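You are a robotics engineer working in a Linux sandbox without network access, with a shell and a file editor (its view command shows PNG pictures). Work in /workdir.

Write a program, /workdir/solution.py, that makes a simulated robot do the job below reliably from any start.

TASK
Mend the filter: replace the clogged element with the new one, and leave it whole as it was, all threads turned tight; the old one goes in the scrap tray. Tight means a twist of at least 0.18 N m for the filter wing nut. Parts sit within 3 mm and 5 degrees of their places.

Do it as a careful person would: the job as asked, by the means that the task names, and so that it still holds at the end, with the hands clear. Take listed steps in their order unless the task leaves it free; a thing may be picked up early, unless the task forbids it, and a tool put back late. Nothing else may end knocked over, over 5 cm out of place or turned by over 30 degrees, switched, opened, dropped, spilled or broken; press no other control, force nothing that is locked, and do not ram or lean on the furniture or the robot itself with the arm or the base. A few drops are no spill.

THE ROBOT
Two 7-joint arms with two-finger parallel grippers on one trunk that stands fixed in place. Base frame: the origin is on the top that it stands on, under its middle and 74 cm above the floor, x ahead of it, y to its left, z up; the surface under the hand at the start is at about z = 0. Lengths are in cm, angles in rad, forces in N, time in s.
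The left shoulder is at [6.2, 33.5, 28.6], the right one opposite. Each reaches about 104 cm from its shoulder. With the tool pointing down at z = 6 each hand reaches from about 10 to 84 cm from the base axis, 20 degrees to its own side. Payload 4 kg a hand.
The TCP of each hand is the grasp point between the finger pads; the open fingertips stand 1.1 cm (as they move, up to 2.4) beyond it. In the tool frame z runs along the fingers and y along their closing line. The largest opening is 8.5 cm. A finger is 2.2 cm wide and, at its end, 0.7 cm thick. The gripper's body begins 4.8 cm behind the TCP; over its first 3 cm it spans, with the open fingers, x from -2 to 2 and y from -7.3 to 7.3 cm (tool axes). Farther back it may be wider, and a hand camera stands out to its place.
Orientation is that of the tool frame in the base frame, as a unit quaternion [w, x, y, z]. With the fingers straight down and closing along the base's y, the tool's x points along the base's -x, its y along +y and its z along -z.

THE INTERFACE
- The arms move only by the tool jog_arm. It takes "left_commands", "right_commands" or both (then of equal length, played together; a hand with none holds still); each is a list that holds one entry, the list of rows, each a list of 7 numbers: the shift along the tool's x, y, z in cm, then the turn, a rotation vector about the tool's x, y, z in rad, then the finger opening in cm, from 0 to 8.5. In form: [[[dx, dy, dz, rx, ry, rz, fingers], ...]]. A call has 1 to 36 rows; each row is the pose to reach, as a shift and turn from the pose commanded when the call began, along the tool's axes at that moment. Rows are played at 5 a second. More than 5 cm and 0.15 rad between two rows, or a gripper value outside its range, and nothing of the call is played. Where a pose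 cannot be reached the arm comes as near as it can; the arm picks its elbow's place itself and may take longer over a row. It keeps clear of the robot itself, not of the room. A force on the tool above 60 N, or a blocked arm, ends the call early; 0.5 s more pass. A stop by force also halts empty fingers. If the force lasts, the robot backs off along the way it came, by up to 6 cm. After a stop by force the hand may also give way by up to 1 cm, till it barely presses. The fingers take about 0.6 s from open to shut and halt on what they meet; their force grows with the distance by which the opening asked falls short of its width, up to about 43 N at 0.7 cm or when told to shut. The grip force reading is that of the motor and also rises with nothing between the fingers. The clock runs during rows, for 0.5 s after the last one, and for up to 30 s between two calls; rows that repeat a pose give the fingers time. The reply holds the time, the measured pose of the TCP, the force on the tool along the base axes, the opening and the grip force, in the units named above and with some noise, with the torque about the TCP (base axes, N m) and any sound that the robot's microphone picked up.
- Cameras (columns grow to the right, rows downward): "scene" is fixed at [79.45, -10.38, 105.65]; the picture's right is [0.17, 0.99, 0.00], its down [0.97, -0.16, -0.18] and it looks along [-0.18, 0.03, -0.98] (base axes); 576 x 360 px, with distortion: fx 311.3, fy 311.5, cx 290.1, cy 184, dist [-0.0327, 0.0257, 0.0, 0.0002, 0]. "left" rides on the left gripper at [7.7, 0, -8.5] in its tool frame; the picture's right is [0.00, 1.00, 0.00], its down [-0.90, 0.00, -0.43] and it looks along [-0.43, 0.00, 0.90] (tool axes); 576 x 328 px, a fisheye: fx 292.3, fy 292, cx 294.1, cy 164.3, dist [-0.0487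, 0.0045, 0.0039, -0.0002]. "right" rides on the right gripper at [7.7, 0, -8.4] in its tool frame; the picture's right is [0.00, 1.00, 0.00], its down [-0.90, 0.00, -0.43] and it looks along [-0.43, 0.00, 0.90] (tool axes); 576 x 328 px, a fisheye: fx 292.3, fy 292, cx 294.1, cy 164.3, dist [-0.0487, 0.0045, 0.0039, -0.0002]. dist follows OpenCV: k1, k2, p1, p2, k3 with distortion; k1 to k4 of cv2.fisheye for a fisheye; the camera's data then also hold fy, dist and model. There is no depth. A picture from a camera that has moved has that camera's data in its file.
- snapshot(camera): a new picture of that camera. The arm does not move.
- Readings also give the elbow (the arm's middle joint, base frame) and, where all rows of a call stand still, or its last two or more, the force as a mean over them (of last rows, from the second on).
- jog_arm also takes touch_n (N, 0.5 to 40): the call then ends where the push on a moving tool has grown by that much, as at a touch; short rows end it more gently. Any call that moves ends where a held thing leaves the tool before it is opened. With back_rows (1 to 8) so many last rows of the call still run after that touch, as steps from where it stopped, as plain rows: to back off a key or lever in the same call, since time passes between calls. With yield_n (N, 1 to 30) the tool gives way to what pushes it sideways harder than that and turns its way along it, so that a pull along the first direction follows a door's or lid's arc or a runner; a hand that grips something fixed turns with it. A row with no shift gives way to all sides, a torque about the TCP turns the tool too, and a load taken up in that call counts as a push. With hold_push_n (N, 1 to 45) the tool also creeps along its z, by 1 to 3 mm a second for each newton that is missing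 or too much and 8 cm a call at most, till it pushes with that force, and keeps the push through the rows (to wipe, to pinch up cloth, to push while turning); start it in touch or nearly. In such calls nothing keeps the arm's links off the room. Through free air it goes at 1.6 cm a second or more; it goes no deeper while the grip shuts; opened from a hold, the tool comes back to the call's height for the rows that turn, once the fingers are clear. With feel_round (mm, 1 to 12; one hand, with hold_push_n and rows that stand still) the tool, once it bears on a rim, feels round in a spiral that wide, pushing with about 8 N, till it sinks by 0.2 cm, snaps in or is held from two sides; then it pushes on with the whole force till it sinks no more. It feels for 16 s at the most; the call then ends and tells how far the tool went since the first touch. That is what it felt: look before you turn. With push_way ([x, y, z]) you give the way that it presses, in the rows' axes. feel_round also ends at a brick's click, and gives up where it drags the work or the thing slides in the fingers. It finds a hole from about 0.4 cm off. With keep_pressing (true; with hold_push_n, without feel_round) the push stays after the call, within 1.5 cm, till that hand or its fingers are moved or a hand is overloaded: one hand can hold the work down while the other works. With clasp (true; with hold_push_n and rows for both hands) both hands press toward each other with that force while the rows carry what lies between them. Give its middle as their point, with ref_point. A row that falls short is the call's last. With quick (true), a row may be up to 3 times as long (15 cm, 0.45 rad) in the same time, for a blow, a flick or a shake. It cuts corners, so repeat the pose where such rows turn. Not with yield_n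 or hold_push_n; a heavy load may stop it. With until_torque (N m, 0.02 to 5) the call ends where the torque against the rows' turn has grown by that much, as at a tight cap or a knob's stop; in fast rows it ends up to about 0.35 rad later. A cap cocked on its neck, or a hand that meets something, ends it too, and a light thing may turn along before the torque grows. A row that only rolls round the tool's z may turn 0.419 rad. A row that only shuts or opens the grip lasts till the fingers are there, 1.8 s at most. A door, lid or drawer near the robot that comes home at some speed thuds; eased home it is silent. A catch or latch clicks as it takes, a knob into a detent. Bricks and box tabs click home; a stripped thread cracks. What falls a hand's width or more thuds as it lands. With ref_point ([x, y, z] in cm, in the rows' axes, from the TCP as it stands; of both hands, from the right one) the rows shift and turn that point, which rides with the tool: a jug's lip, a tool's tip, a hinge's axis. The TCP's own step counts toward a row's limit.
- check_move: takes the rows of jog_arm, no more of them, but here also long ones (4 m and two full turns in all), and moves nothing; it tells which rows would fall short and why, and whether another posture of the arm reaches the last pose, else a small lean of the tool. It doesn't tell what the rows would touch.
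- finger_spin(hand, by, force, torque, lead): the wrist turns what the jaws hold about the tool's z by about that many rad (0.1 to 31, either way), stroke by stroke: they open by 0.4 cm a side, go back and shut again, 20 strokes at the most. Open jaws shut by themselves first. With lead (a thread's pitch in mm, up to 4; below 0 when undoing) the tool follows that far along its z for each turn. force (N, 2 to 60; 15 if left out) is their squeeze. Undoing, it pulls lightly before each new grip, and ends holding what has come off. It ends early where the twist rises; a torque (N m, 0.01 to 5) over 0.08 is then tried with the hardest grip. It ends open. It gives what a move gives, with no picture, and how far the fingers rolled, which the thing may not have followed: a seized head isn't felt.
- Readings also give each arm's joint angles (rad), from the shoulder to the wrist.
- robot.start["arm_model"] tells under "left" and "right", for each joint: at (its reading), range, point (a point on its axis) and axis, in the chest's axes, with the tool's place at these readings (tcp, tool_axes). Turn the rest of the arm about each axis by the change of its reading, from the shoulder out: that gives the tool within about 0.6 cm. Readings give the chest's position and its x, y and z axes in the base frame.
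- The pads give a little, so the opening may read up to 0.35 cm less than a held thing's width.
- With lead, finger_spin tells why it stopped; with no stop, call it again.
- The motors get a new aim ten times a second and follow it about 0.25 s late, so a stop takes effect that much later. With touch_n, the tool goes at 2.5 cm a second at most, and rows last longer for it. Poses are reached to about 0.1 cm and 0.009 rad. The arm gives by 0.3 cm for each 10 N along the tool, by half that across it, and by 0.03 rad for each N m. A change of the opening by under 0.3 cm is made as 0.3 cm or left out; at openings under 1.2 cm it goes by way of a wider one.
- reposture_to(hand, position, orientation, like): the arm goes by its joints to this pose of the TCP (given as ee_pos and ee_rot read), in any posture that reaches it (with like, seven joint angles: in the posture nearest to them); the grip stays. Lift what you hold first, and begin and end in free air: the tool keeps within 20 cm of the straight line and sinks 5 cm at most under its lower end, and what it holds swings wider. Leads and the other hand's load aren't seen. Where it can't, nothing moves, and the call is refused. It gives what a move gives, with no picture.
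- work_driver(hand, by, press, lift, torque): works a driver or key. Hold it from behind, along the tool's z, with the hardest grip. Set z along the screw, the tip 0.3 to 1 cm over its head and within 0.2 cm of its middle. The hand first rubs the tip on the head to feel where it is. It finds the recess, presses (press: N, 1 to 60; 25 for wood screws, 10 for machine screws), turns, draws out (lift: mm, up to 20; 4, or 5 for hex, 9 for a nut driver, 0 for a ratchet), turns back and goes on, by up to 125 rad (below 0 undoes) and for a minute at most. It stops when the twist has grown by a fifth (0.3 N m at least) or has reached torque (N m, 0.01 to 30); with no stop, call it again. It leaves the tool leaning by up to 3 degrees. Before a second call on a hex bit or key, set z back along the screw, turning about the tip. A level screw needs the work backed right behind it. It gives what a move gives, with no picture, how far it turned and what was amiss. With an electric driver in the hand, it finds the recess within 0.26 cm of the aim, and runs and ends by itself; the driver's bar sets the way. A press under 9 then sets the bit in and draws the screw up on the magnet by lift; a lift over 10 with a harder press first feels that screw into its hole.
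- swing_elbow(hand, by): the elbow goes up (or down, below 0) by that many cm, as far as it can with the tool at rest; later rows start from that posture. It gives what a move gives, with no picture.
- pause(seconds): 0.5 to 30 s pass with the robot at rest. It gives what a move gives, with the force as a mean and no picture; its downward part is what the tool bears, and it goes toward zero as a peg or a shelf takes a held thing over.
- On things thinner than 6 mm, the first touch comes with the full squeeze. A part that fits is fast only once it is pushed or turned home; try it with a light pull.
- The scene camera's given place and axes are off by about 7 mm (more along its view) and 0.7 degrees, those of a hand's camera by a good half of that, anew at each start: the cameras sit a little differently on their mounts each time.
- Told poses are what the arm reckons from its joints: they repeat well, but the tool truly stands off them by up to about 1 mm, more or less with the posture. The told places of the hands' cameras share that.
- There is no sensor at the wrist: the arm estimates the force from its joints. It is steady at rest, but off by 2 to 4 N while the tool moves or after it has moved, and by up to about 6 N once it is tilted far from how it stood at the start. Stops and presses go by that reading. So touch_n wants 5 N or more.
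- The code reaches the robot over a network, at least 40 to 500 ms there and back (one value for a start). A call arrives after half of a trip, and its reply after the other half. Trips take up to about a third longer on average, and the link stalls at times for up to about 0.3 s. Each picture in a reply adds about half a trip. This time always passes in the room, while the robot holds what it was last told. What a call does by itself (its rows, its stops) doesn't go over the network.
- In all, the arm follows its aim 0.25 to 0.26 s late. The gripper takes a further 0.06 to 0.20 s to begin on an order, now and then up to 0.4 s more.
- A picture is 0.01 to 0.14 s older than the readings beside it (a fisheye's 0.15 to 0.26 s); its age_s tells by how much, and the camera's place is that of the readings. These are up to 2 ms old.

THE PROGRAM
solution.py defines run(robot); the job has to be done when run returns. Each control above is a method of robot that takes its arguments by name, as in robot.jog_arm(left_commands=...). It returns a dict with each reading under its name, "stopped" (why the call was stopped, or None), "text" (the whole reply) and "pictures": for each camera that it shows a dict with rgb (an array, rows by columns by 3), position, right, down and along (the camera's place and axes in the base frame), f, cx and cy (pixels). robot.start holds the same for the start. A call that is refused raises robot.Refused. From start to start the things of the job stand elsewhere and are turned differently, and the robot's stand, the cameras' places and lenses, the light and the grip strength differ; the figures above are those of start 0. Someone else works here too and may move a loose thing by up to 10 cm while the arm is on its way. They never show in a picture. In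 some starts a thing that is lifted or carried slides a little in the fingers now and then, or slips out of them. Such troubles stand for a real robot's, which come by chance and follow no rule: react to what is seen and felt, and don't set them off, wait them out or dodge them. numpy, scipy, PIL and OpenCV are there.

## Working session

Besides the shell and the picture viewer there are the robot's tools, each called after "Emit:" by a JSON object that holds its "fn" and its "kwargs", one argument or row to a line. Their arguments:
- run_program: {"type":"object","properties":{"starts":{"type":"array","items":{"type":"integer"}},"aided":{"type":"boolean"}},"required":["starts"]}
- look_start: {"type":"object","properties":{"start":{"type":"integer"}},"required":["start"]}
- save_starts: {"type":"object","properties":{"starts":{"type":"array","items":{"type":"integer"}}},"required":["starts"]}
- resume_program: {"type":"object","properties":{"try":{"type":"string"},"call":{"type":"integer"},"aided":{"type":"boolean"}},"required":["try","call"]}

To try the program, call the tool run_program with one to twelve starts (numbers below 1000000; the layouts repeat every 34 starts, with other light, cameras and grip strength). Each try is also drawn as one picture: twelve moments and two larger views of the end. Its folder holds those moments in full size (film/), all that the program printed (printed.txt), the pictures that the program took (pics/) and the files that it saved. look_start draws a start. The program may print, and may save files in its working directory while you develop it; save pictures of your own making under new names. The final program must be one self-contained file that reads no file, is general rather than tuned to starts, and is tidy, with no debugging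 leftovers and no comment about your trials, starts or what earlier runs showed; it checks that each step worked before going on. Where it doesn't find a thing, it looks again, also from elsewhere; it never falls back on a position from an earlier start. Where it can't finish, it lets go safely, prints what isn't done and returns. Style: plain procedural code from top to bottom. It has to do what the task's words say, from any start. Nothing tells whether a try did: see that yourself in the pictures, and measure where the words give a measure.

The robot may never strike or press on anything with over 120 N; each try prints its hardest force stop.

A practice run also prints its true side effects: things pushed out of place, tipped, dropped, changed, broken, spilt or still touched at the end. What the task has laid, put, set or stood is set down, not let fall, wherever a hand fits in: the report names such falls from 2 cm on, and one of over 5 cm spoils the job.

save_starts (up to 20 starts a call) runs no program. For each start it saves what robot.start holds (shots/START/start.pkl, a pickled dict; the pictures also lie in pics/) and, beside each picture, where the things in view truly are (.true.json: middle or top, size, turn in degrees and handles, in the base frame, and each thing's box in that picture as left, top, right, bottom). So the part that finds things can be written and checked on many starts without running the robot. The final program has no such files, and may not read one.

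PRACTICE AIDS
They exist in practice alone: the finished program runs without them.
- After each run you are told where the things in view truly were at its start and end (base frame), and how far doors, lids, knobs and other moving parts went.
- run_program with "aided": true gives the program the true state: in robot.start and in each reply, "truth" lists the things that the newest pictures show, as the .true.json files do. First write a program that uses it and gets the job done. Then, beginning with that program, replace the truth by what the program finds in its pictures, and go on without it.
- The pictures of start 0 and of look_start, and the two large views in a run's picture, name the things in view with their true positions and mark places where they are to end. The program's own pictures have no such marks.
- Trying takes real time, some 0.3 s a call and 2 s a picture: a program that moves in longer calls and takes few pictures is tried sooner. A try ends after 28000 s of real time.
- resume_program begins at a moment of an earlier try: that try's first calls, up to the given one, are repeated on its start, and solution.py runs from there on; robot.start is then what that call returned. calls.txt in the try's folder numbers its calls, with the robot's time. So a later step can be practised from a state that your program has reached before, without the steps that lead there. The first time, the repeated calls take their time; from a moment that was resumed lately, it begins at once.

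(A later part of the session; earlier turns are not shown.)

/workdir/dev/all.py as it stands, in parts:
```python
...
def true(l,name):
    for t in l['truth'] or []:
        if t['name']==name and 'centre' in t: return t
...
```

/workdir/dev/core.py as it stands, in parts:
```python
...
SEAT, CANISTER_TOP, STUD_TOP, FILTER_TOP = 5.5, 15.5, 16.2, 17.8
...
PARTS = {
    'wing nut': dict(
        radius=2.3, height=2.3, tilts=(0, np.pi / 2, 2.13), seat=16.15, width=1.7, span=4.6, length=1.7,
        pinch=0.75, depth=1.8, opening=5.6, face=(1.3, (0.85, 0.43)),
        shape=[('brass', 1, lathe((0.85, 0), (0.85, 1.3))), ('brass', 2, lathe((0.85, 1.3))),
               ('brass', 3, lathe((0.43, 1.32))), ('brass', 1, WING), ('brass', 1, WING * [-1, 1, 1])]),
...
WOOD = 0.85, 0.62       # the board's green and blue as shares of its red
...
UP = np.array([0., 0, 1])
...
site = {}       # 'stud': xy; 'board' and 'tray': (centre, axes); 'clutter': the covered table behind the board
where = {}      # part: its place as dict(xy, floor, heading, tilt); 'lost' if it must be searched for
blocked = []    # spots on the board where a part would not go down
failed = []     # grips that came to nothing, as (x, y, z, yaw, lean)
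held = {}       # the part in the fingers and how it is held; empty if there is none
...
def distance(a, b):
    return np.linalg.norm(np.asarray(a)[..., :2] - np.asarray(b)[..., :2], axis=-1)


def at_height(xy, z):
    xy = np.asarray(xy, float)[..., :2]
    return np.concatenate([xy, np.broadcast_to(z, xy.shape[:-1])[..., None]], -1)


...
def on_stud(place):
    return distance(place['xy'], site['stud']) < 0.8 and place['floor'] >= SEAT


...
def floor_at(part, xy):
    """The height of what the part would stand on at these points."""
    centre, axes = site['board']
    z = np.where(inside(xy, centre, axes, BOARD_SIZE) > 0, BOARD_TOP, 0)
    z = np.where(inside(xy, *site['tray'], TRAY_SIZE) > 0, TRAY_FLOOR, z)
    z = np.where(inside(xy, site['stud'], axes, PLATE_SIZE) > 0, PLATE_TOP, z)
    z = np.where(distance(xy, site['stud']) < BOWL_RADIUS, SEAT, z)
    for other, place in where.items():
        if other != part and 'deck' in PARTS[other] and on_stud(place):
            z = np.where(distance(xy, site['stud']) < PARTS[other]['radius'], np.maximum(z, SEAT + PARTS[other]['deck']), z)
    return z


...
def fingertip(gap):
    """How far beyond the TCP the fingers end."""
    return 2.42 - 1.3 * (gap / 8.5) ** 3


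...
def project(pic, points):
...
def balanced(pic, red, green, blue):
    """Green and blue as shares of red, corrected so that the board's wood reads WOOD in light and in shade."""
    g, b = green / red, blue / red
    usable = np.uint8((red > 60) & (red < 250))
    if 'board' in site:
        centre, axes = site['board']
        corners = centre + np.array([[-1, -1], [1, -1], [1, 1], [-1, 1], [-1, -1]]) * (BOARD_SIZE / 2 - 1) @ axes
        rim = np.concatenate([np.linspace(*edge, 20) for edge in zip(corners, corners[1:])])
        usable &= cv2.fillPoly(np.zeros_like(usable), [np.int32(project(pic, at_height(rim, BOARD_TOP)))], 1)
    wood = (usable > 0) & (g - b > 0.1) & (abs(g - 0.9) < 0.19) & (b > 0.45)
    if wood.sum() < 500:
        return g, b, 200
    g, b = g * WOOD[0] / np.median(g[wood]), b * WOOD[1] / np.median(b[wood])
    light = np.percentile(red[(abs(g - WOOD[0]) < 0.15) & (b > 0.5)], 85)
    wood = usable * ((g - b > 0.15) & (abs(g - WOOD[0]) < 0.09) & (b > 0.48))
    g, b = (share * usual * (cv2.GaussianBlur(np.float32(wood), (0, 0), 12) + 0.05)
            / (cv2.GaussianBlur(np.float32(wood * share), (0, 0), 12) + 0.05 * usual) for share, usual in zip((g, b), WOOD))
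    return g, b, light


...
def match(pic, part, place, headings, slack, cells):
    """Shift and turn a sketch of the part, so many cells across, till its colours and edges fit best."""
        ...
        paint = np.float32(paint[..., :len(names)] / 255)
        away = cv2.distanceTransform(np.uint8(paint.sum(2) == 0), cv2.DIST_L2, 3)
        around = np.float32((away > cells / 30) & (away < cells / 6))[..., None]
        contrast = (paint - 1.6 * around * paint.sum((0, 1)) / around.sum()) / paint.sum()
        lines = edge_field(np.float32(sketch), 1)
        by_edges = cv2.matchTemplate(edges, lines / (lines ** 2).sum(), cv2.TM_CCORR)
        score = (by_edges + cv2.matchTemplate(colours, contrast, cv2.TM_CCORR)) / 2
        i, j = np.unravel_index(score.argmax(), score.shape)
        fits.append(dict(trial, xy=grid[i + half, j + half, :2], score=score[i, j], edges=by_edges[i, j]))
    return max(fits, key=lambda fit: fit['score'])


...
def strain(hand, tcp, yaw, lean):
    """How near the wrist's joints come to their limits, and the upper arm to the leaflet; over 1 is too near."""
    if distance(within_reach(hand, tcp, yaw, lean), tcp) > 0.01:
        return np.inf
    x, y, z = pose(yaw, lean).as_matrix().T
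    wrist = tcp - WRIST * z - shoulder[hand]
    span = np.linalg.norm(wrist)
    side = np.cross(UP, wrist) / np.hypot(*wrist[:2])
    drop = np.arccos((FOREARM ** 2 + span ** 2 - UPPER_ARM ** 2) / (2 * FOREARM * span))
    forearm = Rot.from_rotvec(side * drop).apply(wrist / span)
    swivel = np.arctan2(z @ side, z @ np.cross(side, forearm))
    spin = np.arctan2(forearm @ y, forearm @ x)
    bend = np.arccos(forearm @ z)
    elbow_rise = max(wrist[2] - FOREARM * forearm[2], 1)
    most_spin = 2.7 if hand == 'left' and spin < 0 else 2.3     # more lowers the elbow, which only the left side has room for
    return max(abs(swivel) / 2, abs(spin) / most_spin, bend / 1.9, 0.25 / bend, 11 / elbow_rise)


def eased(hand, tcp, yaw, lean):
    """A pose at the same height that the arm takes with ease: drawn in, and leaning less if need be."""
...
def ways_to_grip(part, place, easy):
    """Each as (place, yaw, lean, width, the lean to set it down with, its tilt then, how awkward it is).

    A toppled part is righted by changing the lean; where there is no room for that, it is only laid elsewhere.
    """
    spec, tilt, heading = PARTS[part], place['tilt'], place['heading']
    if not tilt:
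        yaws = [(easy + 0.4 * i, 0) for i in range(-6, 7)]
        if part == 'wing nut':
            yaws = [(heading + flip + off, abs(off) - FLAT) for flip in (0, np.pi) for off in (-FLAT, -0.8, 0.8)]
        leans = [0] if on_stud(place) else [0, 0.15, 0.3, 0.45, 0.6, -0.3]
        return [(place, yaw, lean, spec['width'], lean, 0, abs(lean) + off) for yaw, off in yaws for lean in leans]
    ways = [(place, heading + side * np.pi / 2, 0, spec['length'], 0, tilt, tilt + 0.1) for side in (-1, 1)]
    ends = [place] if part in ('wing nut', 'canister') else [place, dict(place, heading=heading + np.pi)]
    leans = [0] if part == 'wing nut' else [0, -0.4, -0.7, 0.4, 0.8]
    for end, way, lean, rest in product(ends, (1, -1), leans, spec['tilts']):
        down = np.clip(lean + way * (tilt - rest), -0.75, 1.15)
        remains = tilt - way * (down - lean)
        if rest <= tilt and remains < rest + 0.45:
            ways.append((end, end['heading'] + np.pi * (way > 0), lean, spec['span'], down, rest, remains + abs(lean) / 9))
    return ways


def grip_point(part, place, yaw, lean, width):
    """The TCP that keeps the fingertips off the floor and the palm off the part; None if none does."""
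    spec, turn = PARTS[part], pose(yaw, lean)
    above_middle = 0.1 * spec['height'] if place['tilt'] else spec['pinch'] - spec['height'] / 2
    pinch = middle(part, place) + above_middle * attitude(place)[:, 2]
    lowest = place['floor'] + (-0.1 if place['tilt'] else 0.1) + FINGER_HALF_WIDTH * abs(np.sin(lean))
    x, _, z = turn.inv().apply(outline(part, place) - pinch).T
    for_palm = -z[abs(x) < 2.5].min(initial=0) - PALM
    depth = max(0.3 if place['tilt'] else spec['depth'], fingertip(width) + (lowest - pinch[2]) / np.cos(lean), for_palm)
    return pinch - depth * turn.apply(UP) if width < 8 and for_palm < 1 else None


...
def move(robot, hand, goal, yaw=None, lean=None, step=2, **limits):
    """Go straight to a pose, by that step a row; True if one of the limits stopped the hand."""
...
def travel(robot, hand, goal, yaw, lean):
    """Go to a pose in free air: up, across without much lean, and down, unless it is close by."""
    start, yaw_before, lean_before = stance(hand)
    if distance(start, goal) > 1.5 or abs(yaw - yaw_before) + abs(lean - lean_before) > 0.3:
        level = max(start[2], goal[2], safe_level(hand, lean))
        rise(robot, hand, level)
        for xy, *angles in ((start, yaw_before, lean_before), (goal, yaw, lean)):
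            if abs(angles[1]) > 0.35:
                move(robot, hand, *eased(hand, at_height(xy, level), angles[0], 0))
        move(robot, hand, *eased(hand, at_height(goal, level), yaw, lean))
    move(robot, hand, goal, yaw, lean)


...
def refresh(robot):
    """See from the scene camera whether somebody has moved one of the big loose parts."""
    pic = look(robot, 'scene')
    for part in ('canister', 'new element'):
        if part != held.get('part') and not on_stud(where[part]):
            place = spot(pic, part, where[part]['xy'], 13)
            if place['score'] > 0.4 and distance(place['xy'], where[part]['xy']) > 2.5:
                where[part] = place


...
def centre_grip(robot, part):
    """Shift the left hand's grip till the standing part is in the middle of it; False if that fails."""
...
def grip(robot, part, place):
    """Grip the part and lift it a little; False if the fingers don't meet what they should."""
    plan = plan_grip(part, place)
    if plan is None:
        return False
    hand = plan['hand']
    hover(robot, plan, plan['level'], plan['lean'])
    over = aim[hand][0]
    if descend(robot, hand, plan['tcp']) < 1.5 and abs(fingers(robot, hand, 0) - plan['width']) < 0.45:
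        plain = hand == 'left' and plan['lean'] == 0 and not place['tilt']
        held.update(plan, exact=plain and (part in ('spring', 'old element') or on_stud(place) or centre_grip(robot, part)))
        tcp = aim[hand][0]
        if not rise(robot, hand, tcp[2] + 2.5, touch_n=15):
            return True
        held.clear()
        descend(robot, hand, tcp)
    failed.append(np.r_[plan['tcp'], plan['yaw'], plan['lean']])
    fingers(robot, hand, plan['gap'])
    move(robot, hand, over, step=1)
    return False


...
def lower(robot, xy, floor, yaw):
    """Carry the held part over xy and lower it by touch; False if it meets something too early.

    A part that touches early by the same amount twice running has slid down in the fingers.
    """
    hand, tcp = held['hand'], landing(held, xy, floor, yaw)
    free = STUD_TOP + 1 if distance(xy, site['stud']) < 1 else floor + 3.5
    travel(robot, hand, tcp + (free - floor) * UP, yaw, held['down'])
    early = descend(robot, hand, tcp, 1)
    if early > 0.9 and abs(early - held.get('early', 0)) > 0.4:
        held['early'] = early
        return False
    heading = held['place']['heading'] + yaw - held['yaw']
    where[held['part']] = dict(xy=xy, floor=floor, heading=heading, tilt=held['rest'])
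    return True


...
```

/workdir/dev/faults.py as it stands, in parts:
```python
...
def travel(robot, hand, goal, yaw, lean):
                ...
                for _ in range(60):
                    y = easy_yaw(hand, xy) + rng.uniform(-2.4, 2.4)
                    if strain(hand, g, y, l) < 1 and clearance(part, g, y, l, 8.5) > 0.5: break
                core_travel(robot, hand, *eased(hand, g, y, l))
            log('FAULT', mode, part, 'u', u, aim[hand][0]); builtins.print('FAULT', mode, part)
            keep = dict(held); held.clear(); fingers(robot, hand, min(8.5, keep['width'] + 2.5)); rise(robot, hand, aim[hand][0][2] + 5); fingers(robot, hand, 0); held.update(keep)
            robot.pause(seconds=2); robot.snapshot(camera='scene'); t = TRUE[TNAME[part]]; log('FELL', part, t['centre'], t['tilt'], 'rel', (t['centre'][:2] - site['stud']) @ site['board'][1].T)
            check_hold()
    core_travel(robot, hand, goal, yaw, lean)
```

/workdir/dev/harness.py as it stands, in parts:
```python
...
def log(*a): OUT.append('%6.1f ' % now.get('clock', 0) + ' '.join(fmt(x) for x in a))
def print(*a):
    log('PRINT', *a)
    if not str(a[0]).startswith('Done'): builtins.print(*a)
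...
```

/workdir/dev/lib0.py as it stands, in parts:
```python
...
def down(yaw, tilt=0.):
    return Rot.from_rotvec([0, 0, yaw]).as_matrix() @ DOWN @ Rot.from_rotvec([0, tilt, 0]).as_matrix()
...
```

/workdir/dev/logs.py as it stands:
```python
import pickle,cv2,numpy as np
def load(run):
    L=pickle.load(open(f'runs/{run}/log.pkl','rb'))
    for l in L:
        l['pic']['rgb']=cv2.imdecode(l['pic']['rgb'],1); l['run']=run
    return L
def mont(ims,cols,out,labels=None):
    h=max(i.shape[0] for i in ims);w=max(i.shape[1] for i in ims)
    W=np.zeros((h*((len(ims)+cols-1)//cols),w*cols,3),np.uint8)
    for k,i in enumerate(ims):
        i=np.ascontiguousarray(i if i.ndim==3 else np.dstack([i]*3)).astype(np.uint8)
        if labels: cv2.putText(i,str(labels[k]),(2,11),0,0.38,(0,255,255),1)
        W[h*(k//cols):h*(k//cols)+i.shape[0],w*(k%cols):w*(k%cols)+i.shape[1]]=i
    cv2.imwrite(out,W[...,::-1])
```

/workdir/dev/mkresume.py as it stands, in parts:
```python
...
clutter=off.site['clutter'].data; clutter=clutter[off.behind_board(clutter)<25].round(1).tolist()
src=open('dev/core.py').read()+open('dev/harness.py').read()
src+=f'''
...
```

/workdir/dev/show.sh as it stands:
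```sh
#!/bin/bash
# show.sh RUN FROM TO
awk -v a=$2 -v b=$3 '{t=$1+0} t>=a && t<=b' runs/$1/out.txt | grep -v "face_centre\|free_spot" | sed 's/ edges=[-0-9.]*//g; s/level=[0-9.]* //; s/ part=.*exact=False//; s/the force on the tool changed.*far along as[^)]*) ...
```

```bash
cd /workdir; cat > dev/t_refresh.py <<'E'
import re,glob,numpy as np
for f in sorted(glob.glob('runs/0[23][0-9]_start*/out.txt')):
    if int(f[5:8])<29: continue
    for l in open(f):
        m=re.match(r'\s*([\d.]+) spot \(pic (canister|new element) \(([-\d.]+) ([-\d.]+)\) 13\) -> \{xy=\(([-\d.]+) ([-\d.]+)\).*tilt=([\d.]+) score=([-\d.]+)(.*)',l)
        if m:
            a=np.array(m.group(3,4),float); b=np.array(m.group(5,6),float); s=float(m.group(8))
            if np.linalg.norm(a-b)>2.5: print(f[5:19],m.group(1),m.group(2),a,b,m.group(7),s,m.group(9).split('TRUE')[-1][:22] if 'TRUE' in l else '')
E
python3 dev/t_refresh.py
```

```text
029_start1032/ 332.1 canister [43.58 -8.63] [ 40.91 -15.91] 1.57 0.17 
029_start1033/ 348.3 canister [43.07 -8.71] [ 39.63 -27.24] 2.38 0.24 
029_start1036/ 298.4 new element [ 44.68 -13.99] [46.11 -1.42] 1.57 0.23 
029_start1036/ 333.3 new element [ 44.68 -13.99] [ 50.67 -14.52] 1.57 0.23 
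029_start1036/ 369.7 new element [ 44.68 -13.99] [ 51.58 -12.98] 1.57 0.2 
029_start1037/ 324.9 canister [43.72 -8.79] [ 48.47 -26.2 ] 2.38 0.19 
029_start1038/ 326.7 new element [44.51 -7.4 ] [49.52  6.16] 1.57 0.18 
029_start1038/ 364.0 new element [44.51 -7.4 ] [ 52.13 -10.68] 0 0.24 
029_start1038/ 403.6 new element [44.51 -7.4 ] [49.28 -0.29] 1.57 0.23 
029_start1041/ 320.3 new element [43.49 -9.14] [51.94 -6.46] 1.57 0.22 
029_start1041/ 393.6 canister [37.  -2.9] [ 26.49 -14.59] 1.57 0.27 
030_start1047/ 174.1 new element [66.18 22.66] [62.5  27.88] 1.57 0.16 
030_start1047/ 206.8 new element [66.18 22.66] [58.1  25.75] 0 0.18 
030_start1047/ 237.8 canister [53.97  9.54] [71.74  5.9 ] 2.38 0.12 
030_start1047/ 237.8 new element [66.18 22.66] [57.11 25.96] 0 0.17 
030_start1048/ 315.0 new element [44.52 -7.04] [48.25 -2.84] 1.57 0.24 
030_start1048/ 346.6 new element [44.52 -7.04] [ 51.62 -16.32] 1.57 0.24 
030_start1048/ 379.8 new element [44.52 -7.04] [ 52.54 -15.63] 1.57 0.23 
030_start1051/ 342.0 canister [44.51 -7.  ] [ 35.83 -21.14] 2.38 0.17 
030_start1053/ 365.3 canister [30.21 -2.33] [17.55 10.66] 2.38 0.17 
032_start3401/ 305.4 new element [64.05  9.6 ] [67.01 -1.43] 1.57 0.19  (54.20 8.80 4.60) 2.8
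032_start3401/ 342.9 new element [64.05  9.6 ] [54.22  8.78] 0 0.31  (54.20 8.80 4.60) 2.8
032_start3401/ 379.8 new element [64.05  9.6 ] [54.18  8.83] 0 0.33  (54.20 8.80 4.60) 2.8
032_start3401/ 393.6 new element [64.05  9.6 ] [54.26  8.72] 0 0.45  (54.20 8.80 4.60) 2.8
032_start3402/ 498.2 canister [44.59 -6.88] [44.87 -1.06] 2.38 0.2  (44.50 -6.90 6.50) 1.
032_start3407/ 390.0 canister [40.07 -5.61] [38.01 -1.8 ] 1.57 0.25  (40.10 -5.60 6.50) 2.
032_start3409/ 449.1 canister [44.57 -7.  ] [37.18 -6.27] 2.38 0.15  (44.50 -6.90 6.50) 1.
032_start3409/ 882.7 canister [44.57 -7.  ] [45.96 -3.14] 1.57 0.23  (44.50 -6.90 6.50) 1.
032_start3413/ 535.2 canister [37.46 -2.2 ] [40.2  -1.81] 2.38 0.38  (37.40 -2.20 6.50) 1.
032_start3420/ 402.2 canister [33.22 -5.81] [ 49.64 -10.2 ] 2.38 0.18  (33.20 -5.80 6.50) 2.
032_start3424/ 309.6 new element [43.73 -9.34] [54.4  -8.09] 0 0.19  (43.80 -9.40 4.60) -0
032_start3424/ 408.9 new element [43.73 -9.34] [ 55.3  -16.81] 0 0.19  (43.80 -9.40 4.60) -0
032_start3424/ 443.5 new element [43.73 -9.34] [ 55.72 -15.31] 0 0.19  (43.80 -9.40 4.60) -0
```

```bash
cd /workdir; python3 - <<'E'
s=open('dev/core.py').read()
def rep(a,b):
    global s
    assert s.count(a)==1,(s.count(a),a)
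    s=s.replace(a,b)
rep("""            z = np.where(distance(xy, site['stud']) < PARTS[other]['radius'], np.maximum(z, SEAT + PARTS[other]['deck']), z)
""","""            z = np.maximum(z, (SEAT + PARTS[other]['deck']) * (distance(xy, site['stud']) < PARTS[other]['radius']))
""")
rep("""    g, b = (share * usual * (cv2.GaussianBlur(np.float32(wood), (0, 0), 12) + 0.05)
            / (cv2.GaussianBlur(np.float32(wood * share), (0, 0), 12) + 0.05 * usual) for share, usual in zip((g, b), WOOD))
    return g, b, light
""","""    weight, *sums = (cv2.GaussianBlur(np.float32(wood * share), (0, 0), 12) for share in (1, g, b))
    g, b = (share * (weight + 0.05) / (total / usual + 0.05) for share, total, usual in zip((g, b), sums, WOOD))
    return g, b, light
""")
rep("""score=score[i, j], edges=by_edges[i, j]))""","""score=score[i, j]))""")
rep("""    most_spin = 2.7 if hand == 'left' and spin < 0 else 2.3     # more lowers the elbow, which only the left side has room for
""","""    # More spin lowers the elbow, which only the left side has room for.
    most_spin = 2.7 if hand == 'left' and spin < 0 else 2.3
""")
rep("""    ways = [(place, heading + side * np.pi / 2, 0, spec['length'], 0, tilt, tilt + 0.1) for side in (-1, 1)]
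""","""    ways = [(place, heading + quarter * np.pi / 2, lean, width, lean, tilt, tilt + 0.1 + abs(lean))
            for quarter, width in enumerate([spec['span'], spec['length']] * 2) for lean in (0, 0.3, -0.3)]
""")
rep("""            ways.append((end, end['heading'] + np.pi * (way > 0), lean, spec['span'], down, rest, remains + abs(lean) / 9))
""","""            yaw = end['heading'] + np.pi * (way > 0)
            ways.append((end, yaw, lean, spec['span'], down, rest, remains + abs(lean) / 9))
""")
rep("""    depth = max(0.3 if place['tilt'] else spec['depth'], fingertip(width) + (lowest - pinch[2]) / np.cos(lean), for_palm)
""","""    for_floor = fingertip(width) + (lowest - pinch[2]) / np.cos(lean)
    depth = max(0.3 if place['tilt'] else spec['depth'], for_floor, for_palm)
""")
rep("""        held.update(plan, exact=plain and (part in ('spring', 'old element') or on_stud(place) or centre_grip(robot, part)))
""","""        exact = plain and (part in ('spring', 'old element') or on_stud(place) or centre_grip(robot, part))
        held.update(plan, exact=exact)
""")
rep('''    """Go to a pose in free air: up, across without much lean, and down, unless it is close by."""''',
    '''    """Go up, across without much lean, and down to a pose; True if something stops the hand on its way down."""''')
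rep("""        move(robot, hand, *eased(hand, at_height(goal, level), yaw, lean))
    move(robot, hand, goal, yaw, lean)
""","""        move(robot, hand, *eased(hand, at_height(goal, level), yaw, lean))
    return move(robot, hand, goal, yaw, lean, touch_n=15)
""")
rep("""    travel(robot, hand, tcp + (free - floor) * UP, yaw, held['down'])
""","""    if travel(robot, hand, tcp + (free - floor) * UP, yaw, held['down']):
        return False
""")
rep("""            if place['score'] > 0.4 and distance(place['xy'], where[part]['xy']) > 2.5:
                where[part] = place
""","""            if place['score'] > 0.28 and distance(place['xy'], where[part]['xy']) > 2.5:
                if place['score'] > 0.4:
                    where[part] = place
                else:
                    blocked.append(place['xy'])
""")
rep("blocked = []    # spots on the board where a part would not go down","blocked = []    # spots on the board where something seemed to be in the way")
open('dev/core.py','w').write(s)
E
awk 'length>120 {print FILENAME": "FNR": "length}' dev/core.py; python3 -m pyflakes dev/core.py 2>&1 | head; sed -i 's/    core_travel(robot, hand, goal, yaw, lean)$/    return core_travel(robot, hand, goal, yaw, lean)/' dev/faults.py; tail -2 dev/faults.py; cat dev/all.py | head -30; time python3 dev/t_chain.py 100 "wing nut,canister,spring,new element"
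```

```text
python3.13: No module named pyflakes
            check_hold()
    return core_travel(robot, hand, goal, yaw, lean)
import sys,glob,os,pickle; sys.path.insert(0,'/workdir/dev')
from logs import *
def runs(pref=('015_','016_')):
    out=[]
    for d in sorted(glob.glob('/workdir/runs/*')):
        n=os.path.basename(d)
        if n.startswith(tuple(pref)) and os.path.exists(d+'/log.pkl'): out+=load(n)
    return out
def true(l,name):
    for t in l['truth'] or []:
        if t['name']==name and 'centre' in t: return t
import json, numpy as np
def shots(rng=range(34)):
    out=[]
    for i in rng:
        s=pickle.load(open(f'/workdir/shots/{i}/start.pkl','rb'))
        for cam,pic in s['pictures'].items():
            out.append(dict(run=f'shot{i}',tag='start',cam=cam,pic=pic,truth=json.load(open(f'/workdir/shots/{i}/pics/000_{cam}.true.json'))['things'],gap=8.5))
    return out
[(('canister', 1), 9), (('canister', 2), 10), (('canister', 3), 4), (('new element', 1), 15), (('new element', 2), 3), (('spring', 1), 28), (('spring', 2), 4), (('wing nut', 1), 2), (('wing nut', 2), 20), (('wing nut', 3), 5)] 47.773109436035156
real	0m48.228s
user	0m48.275s
sys	0m0.080s
```

```bash
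cd /workdir; sed -n 321,345p runs/032_start3407/out.txt | cut -c1-260; python3 dev/mkresume.py 032_start3407 $(python3 - <<'E'
import pickle
L=pickle.load(open('/workdir/runs/032_start3407/log.pkl','rb'))
print([i for i,l in enumerate(L) if l['t']>618.3][0])
E
) 'print(where)
insist(robot, 3, start_nut)
insist(robot, 1, back_off)'
```

```text
 618.2 PRINT Trouble: the wing nut slipped out of the fingers.
 622.8 fingers (left 5.60) -> 5.57
 631.5   !! reposture_to left () (43.98 46.01 34.96) F (0.90 1.00 0.50) q (-0.32 0.21 0.02 1.48 -0.01 1.45 0.02)
 634.5 plan_grip (wing nut {xy=(48.48 3.22) floor=16.15 heading=0 tilt=0}) -> {cost=-0.35 hand=left tcp=(48.48 3.22 18.70) level=21.20 yaw=2.79 lean=0 gap=5.60 width=1.70 down=0 rest=0 part=wing nut exact=False} TRUE (45.50 -4.10 2.40) 2.50 128
 641.7   pic 42 left start_nut/take_exactly/take/locate/close_look (48.40 3.19 23.46) q (0.44 0.57 -0.29 1.33 0.17 1.26 -0.39)
 641.7 plan_grip (wing nut {xy=(48.48 3.22) floor=16.15 heading=0.18 tilt=0}) -> {cost=-0.33 hand=left tcp=(48.48 3.22 18.70) level=21.20 yaw=2.97 lean=0 gap=5.60 width=1.70 down=0 rest=0 part=wing nut exact=False} TRUE (45.50 -4.10 2.40) 2.50 128
 647.4 descend (left (48.48 3.22 18.70)) -> 0.04
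 649.1 fingers (left 0) -> 0.00
 650.5 fingers (left 5.60) -> 5.57
 651.9 grip (wing nut {xy=(48.48 3.22) floor=16.15 heading=0.18 tilt=0}) -> False TRUE (45.50 -4.10 2.40) 2.50 128
 656.4   pic 43 left start_nut/take_exactly/take/search/look_down (48.42 3.19 26.02) q (0.32 0.37 -0.40 1.64 0.21 0.87 -0.16)
 656.4 face_centre (pic wing nut (45.75 -4.03) 1.50) -> (45.89 -3.48 2.80) TRUE (45.50 -4.10 2.40) 2.50 128
 656.4 face_centre (pic wing nut (49.25 7.14) 5.50) -> None TRUE (45.50 -4.10 2.40) 2.50 128
 656.4 face_centre (pic wing nut (45.76 -4.02) 1.50) -> (45.89 -3.47 2.80) TRUE (45.50 -4.10 2.40) 2.50 128
 656.4 face_centre (pic wing nut (44.41 -3.32) 1.50) -> None TRUE (45.50 -4.10 2.40) 2.50 128
 656.4 face_centre (pic wing nut (45.78 -4.01) 1.50) -> (45.89 -3.47 2.80) TRUE (45.50 -4.10 2.40) 2.50 128
 656.4 face_centre (pic wing nut (53.51 3.31) 5.50) -> None TRUE (45.50 -4.10 2.40) 2.50 128
 656.4 face_centre (pic wing nut (45.70 -3.99) 1.50) -> (45.89 -3.47 2.80) TRUE (45.50 -4.10 2.40) 2.50 128
 656.4 face_centre (pic wing nut (45.73 -4.02) 1.50) -> (45.89 -3.47 2.80) TRUE (45.50 -4.10 2.40) 2.50 128
 656.4 face_centre (pic wing nut (47.74 7.91) 2.30) -> None TRUE (45.50 -4.10 2.40) 2.50 128
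 656.4 spot (pic wing nut (48.48 3.22) 16) -> {xy=(45.54 -3.96) floor=1.50 heading=4.10 tilt=2.13 score=0.65 edges=0.39} TRUE (45.50 -4.10 2.40) 2.50 128
 656.4 free_spot ({cost=7.65 hand=left tcp=(45.42 -4.12 3.61) level=8.68 yaw=0.96 lean=0 gap=6.60 width=4.60 down=0.56 rest=1.57 part=wing nut exact=False}) -> ((40.78 -6.32) 3.29)
 656.4 plan_grip (wing nut {xy=(45.54 -3.96) floor=1.50 heading=4.10 tilt=2.13 score=0.65 edges=0.39}) -> {cost=7.65 hand=left tcp=(45.42 -4.12 3.61) level=8.68 yaw=0.96 lean=0 gap=6.60 width=4.60 down=0.56 rest=1.57 part=wing nut exact=False} TRUE (45.50 -4.1
 665.0   pic 44 left start_nut/take_exactly/take/locate/close_look (45.44 -4.10 8.82) q (0.40 0.87 -0.65 1.44 0.57 1.02 1.00)
 665.0 face_centre (pic wing nut (45.98 -3.84) 1.50) -> None TRUE (45.50 -4.10 2.40) 2.50 128
try 032_start3407 call 311 start_nut/take_exactly/take/locate/close_look
```

Emit:
{"fn": "resume_program", "kwargs": {
  "try": "032_start3407",
  "call": 311,
  "aided": true
}}

```text
start 3407: the program ran to its end; ended at 862 s after 91 calls; force stops 0; side effects: none; picture: runs/033_start3407/film.png
truly, at the start (base frame, cm): new element middle [60.8, -12.0, 4.6], turned -44.0 degrees; filter canister middle [48.4, 3.2, 10.5], turned 135.0 degrees; filter wing nut middle [48.4, 3.2, 16.6], turned 135.0 degrees; scrap tray top [26.2, 14.1, 1.9], turned 135.0 degrees; oil filter leaflet middle [27.2, -26.2, 13.3], turned 132.0 degrees; oil filter base middle [48.4, 3.2, 8.9], turned 135.0 degrees; scrap tray middle [26.2, 14.1, 2.9], turned 135.0 degrees; oil filter parts board middle [46.3, 1.1, 1.1], turned 135.0 degrees
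truly, at the end (base frame, cm): filter canister middle [48.5, 3.2, 10.5], turned 134.0 degrees; filter wing nut middle [48.4, 3.2, 17.3], turned -103.0 degrees; clogged element middle [25.9, 14.2, 5.0], turned 127.0 degrees; scrap tray top [26.2, 14.1, 1.9], turned 135.0 degrees; oil filter leaflet middle [27.2, -26.2, 13.3], turned 132.0 degrees
{'wing nut': {'xy': array([48.48,  3.22]), 'floor': 16.15, 'heading': 0, 'tilt': 0}, 'canister': {'xy': array([48.48,  3.22]), 'floor': 5.5, 'heading': 0.23449407185238602, 'tilt': 0}, 'spring': {'xy': array([48.48,  3.22]), 'floor': 11.7, 'heading': 0.2250249131316333, 'tilt': 0}, 'old element': {'xy': array([25.98, 14.22]), 'floor': 1.9, 'heading': -0.14758755946336377, 'tilt': 0}, 'new element': {'xy': array([48.48,  3.22]), 'floor': 5.5, 'heading': -0.27651457741148633, 'tilt': 0}}
Trouble: the wing nut slipped out of the fingers.
```

```bash
cd /workdir; dev/show.sh 033_start3407 0 1000 250 | grep -v "  pic"
```

```text
 641.7 PRINT {wing nut={xy=(48.48 3.22) floor=16.15 heading=0 tilt=0} canister={xy=(48.48 3.22) floor=5.50 heading=0.23 tilt=0} spring={xy=(48.48 3.22) floor=11.70 heading=0.23 tilt=0} old element={xy=(25.98 14.22) floor=1.90 heading=-0.15 tilt=0} ne
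 641.7 plan_grip (wing nut {xy=(48.48 3.22) floor=16.15 heading=0 tilt=0}) -> {cost=-0.35 hand=left tcp=(48.48 3.22 18.70) yaw=2.79 lean=0 gap=5.60 width=1.70 down=0 rest=0}
 642.7 plan_grip (wing nut {xy=(48.48 3.22) floor=16.15 heading=0.31 tilt=0}) -> {cost=-0.32 hand=left tcp=(48.48 3.22 18.70) yaw=3.10 lean=0 gap=5.60 width=1.70 down=0 rest=0} TRUE (45.50 -4.10 2.40) 2.50 128
 650.4 descend (left (48.48 3.22 18.70)) -> -0.02
 652.2 fingers (left 0) -> 0.00
 653.7 fingers (left 5.60) -> 5.57
 655.1 grip (wing nut {xy=(48.48 3.22) floor=16.15 heading=0.31 tilt=0}) -> False TRUE (45.50 -4.10 2.40) 2.50 128
 659.8 spot (pic wing nut (48.48 3.22) 16) -> {xy=(45.72 -4.02) floor=1.50 heading=4.06 tilt=2.13 score=0.66} TRUE (45.50 -4.10 2.40) 2.50 128
 659.8 plan_grip (wing nut {xy=(45.72 -4.02) floor=1.50 heading=4.06 tilt=2.13 score=0.66}) -> {cost=7.53 hand=left tcp=(45.60 -4.17 3.61) yaw=0.92 lean=0 gap=6.60 width=4.60 down=0.56 rest=1.57} TRUE (45.50 -4.10 2.40) 2.50 128
 673.4 spot (pic wing nut (45.72 -4.02) 4.30) -> {xy=(45.58 -4.07) floor=1.50 heading=4.06 tilt=2.13 score=0.66} TRUE (45.50 -4.10 2.40) 2.50 128
 673.4 plan_grip (wing nut {xy=(45.58 -4.07) floor=1.50 heading=4.06 tilt=2.13 score=0.66}) -> {cost=7.00 hand=left tcp=(45.46 -4.23 3.61) yaw=0.92 lean=0 gap=6.60 width=4.60 down=0.56 rest=1.57} TRUE (45.50 -4.10 2.40) 2.50 128
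 676.1   !! jog_arm left (stopped in row 9 (left hand): touch) (45.48 -4.21 5.67) F (0.60 0.30 1.00) q (0.42 0.92 -0.61 1.46 0.60 0.95 1.02)
 678.4   !! jog_arm left (stopped in row 3 (left hand): touch) (45.56 -4.23 5.62) F (-0.70 0.80 0.90) q (0.43 0.91 -0.61 1.47 0.61 0.95 1.01)
 679.5 descend (left (45.46 -4.23 3.61)) -> 2.01
 680.6 fingers (left 6.60) -> 6.63
 682.2 grip (wing nut {xy=(45.58 -4.07) floor=1.50 heading=4.06 tilt=2.13 score=0.66}) -> False TRUE (45.50 -4.10 2.40) 2.50 128
 690.1 spot (pic wing nut (45.72 -4.02) 16) -> {xy=(45.76 -4.05) floor=1.50 heading=4.06 tilt=2.13 score=0.53} TRUE (45.50 -4.10 2.40) 2.50 128
 690.1 plan_grip (wing nut {xy=(45.76 -4.05) floor=1.50 heading=4.06 tilt=2.13 score=0.53}) -> {cost=9.19 hand=left tcp=(45.33 -4.60 3.84) yaw=0.92 lean=-0.30 gap=6.60 width=4.60 down=-0.30 rest=2.13} TRUE (45.50 -4.10 2.40) 2.50 128
 697.9 spot (pic wing nut (45.76 -4.05) 4.30) -> {xy=(45.54 -4.07) floor=1.50 heading=4.10 tilt=2.13 score=0.62} TRUE (45.50 -4.10 2.40) 2.50 128
 697.9 plan_grip (wing nut {xy=(45.54 -4.07) floor=1.50 heading=4.10 tilt=2.13 score=0.62}) -> {cost=9.15 hand=left tcp=(45.14 -4.64 3.84) yaw=0.96 lean=-0.30 gap=6.60 width=4.60 down=-0.30 rest=2.13} TRUE (45.50 -4.10 2.40) 2.50 128
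 712.0 descend (left (45.14 -4.64 3.84)) -> -0.05
 714.0 fingers (left 0) -> 4.60
 715.8 grip (wing nut {xy=(45.54 -4.07) floor=1.50 heading=4.10 tilt=2.13 score=0.62}) -> True TRUE (45.50 -4.10 4.80) 2.50 128
 729.2   !! jog_arm left (stopped in row 14 (left hand): touch) (40.05 -6.30 3.93) F (-0.70 2.20 3.60) q (0.76 1.00 -0.42 1.28 0.56 1.23 0.34)
 732.5 descend (left (40.03 -6.27 3.94) 1) -> -0.01
 733.8 fingers (left 6.60) -> 6.59
 737.0 plan_grip (wing nut {xy=(40.09 -5.58) floor=1.50 heading=4.63 tilt=2.13}) -> {cost=4.25 hand=left tcp=(40.07 -5.77 3.61) yaw=1.49 lean=0 gap=6.60 width=4.60 down=0.56 rest=1.57} TRUE (40.10 -5.60 2.30) 3.04 122
 744.2 spot (pic wing nut (40.09 -5.58) 4.30) -> {xy=(40.15 -5.56) floor=1.50 heading=4.62 tilt=2.13 score=0.76} TRUE (40.10 -5.60 2.30) 3.04 122
 744.2 plan_grip (wing nut {xy=(40.15 -5.56) floor=1.50 heading=4.62 tilt=2.13 score=0.76}) -> {cost=4.25 hand=left tcp=(40.13 -5.76 3.61) yaw=1.48 lean=0 gap=6.60 width=4.60 down=0.56 rest=1.57} TRUE (40.10 -5.60 2.30) 3.04 122
 751.9 descend (left (40.13 -5.76 3.61)) -> -0.02
 753.8 fingers (left 0) -> 4.60
 755.6 grip (wing nut {xy=(40.15 -5.56) floor=1.50 heading=4.62 tilt=2.13 score=0.76}) -> True TRUE (40.10 -5.60 4.80) 3.05 122
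 765.1   !! jog_arm left (heard: thud stopped in row 2 (left hand): the held thing left the tool; the commanded pose is now the measured one) (40.25 -6.29 18.82) F (1.70 0.20 0.20) q (1.25 0.53 0.12 1.74 0.67 0.84 -1.73)
 766.8 PRINT Trouble: the wing nut slipped out of the fingers.
 768.5 fingers (left 6.60) -> 6.63
 793.7 spot (pic wing nut (40.25 -6.29) 16) -> {xy=(46.60 -5.88) floor=1.50 heading=1.91 tilt=0 score=0.68} TRUE (46.40 -5.80 2.70) -1.27 0
 793.7 plan_grip (wing nut {xy=(46.60 -5.88) floor=1.50 heading=1.91 tilt=0 score=0.68}) -> {cost=2.78 hand=left tcp=(46.60 -5.59 4.15) yaw=1.56 lean=0.15 gap=5.60 width=1.70 down=0.15 rest=0} TRUE (46.40 -5.80 2.70) -1.27 0
 805.2 spot (pic wing nut (46.60 -5.88) 4.30) -> {xy=(46.43 -5.80) floor=1.50 heading=1.87 tilt=0 score=0.71} TRUE (46.40 -5.80 2.70) -1.27 0
 805.2 plan_grip (wing nut {xy=(46.43 -5.80) floor=1.50 heading=1.87 tilt=0 score=0.71}) -> {cost=2.77 hand=left tcp=(46.43 -5.80 4.05) yaw=1.07 lean=0 gap=5.60 width=1.70 down=0 rest=0} TRUE (46.40 -5.80 2.70) -1.27 0
 822.0 descend (left (46.43 -5.80 4.05)) -> -0.03
 823.4 fingers (left 0) -> 1.63
 825.4 grip (wing nut {xy=(46.43 -5.80) floor=1.50 heading=1.87 tilt=0 score=0.71}) -> True TRUE (46.40 -5.80 5.20) -1.68 1
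 837.1   !! jog_arm left (stopped in row 13 (left hand): touch) (48.48 3.26 18.70) F (1.00 -0.60 0.20) q (0.78 0.60 0.29 1.44 -0.18 1.13 -1.41)
 840.4 descend (left (48.48 3.22 18.70) 1) -> 0.00
 849.2 nut_comes_off () -> False
 850.6 fingers (left 5.60) -> 5.57
 852.9 fingers (left 5.60) -> 5.57
 862.2 END {stud=(48.48 3.22) board=((46.48 0.72) ((-0.70 0.71) (-0.71 -0.70))) tray=((25.98 14.22) ((-0.70 0.71) (-0.71 -0.70))) clutter=<scipy.spatial._kdtree.KDTree object at 0x7ff100ab19d0>} {scene=(-0.52 0.17 -0.06 0.00 0.00 0.00) left=(0.02 0.1
```

```bash
cd /workdir; cat > dev/t_flip.py <<'E'
import sys; sys.path.insert(0,'dev')
from off import *
ims=[];lab=[]
cnt={}
for d in sorted(glob.glob('runs/0[23]*')):
    n=os.path.basename(d)
    if not os.path.exists(d+'/log.pkl') or int(n[:3]) not in (20,22,32): continue
    for l in load(n):
        if l['cam']=='scene' or not l['tag'].endswith('close_look'): continue
        for name in ('new element','clogged element','filter spring'):
            t=true(l,name)
            if not t or np.linalg.norm(np.array(t['centre'][:2])-l['tcp'][:2])>2.5: continue
            k=(name,int(round(t['tilt']/90)))
            if cnt.get(k,0)>=2: continue
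            cnt[k]=cnt.get(k,0)+1
            p=dict(l['pic']); u,v=project(p,np.array(t['centre'])).astype(int)
            im=cv2.copyMakeBorder(p['rgb'],100,100,100,100,0)[v+100-95:v+100+95,u+5:u+195]
            ims.append((k,im,f'{name[:7]} {t["tilt"]} {n[-4:]}'))
ims.sort(key=lambda x:x[0])
mont([i[1] for i in ims],6,'dev/a.png',[i[2] for i in ims]); print(cnt)
E
python3 dev/t_flip.py
```

```text
{('new element', 0): 2, ('clogged element', 0): 2, ('filter spring', 0): 2, ('clogged element', 1): 2, ('filter spring', 2): 2, ('clogged element', 2): 2, ('filter spring', 1): 2, ('new element', 1): 2, ('new element', 2): 1}
```

View /workdir/dev/a.png

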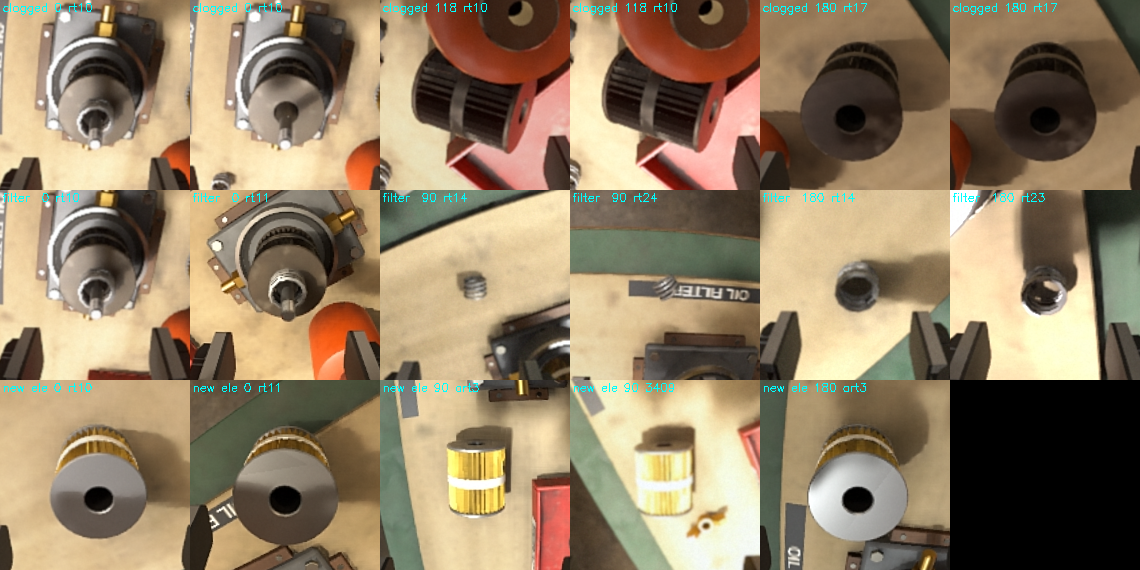

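```bash
cd /workdir; cp dev/core.py dev/core_v7.py; cp dev/core_v6.py dev/core.py; python3 dev/t_chain.py 100 "wing nut,canister,spring,new element"; cp dev/core_v7.py dev/core.py; cat dev/core.py dev/harness.py > solution.py
```

```text
[(('canister', 1), 9), (('canister', 2), 10), (('canister', 3), 4), (('new element', 1), 15), (('new element', 2), 3), (('spring', 1), 28), (('spring', 2), 4), (('wing nut', 1), 2), (('wing nut', 2), 20), (('wing nut', 3), 5)] 47.99700713157654
```

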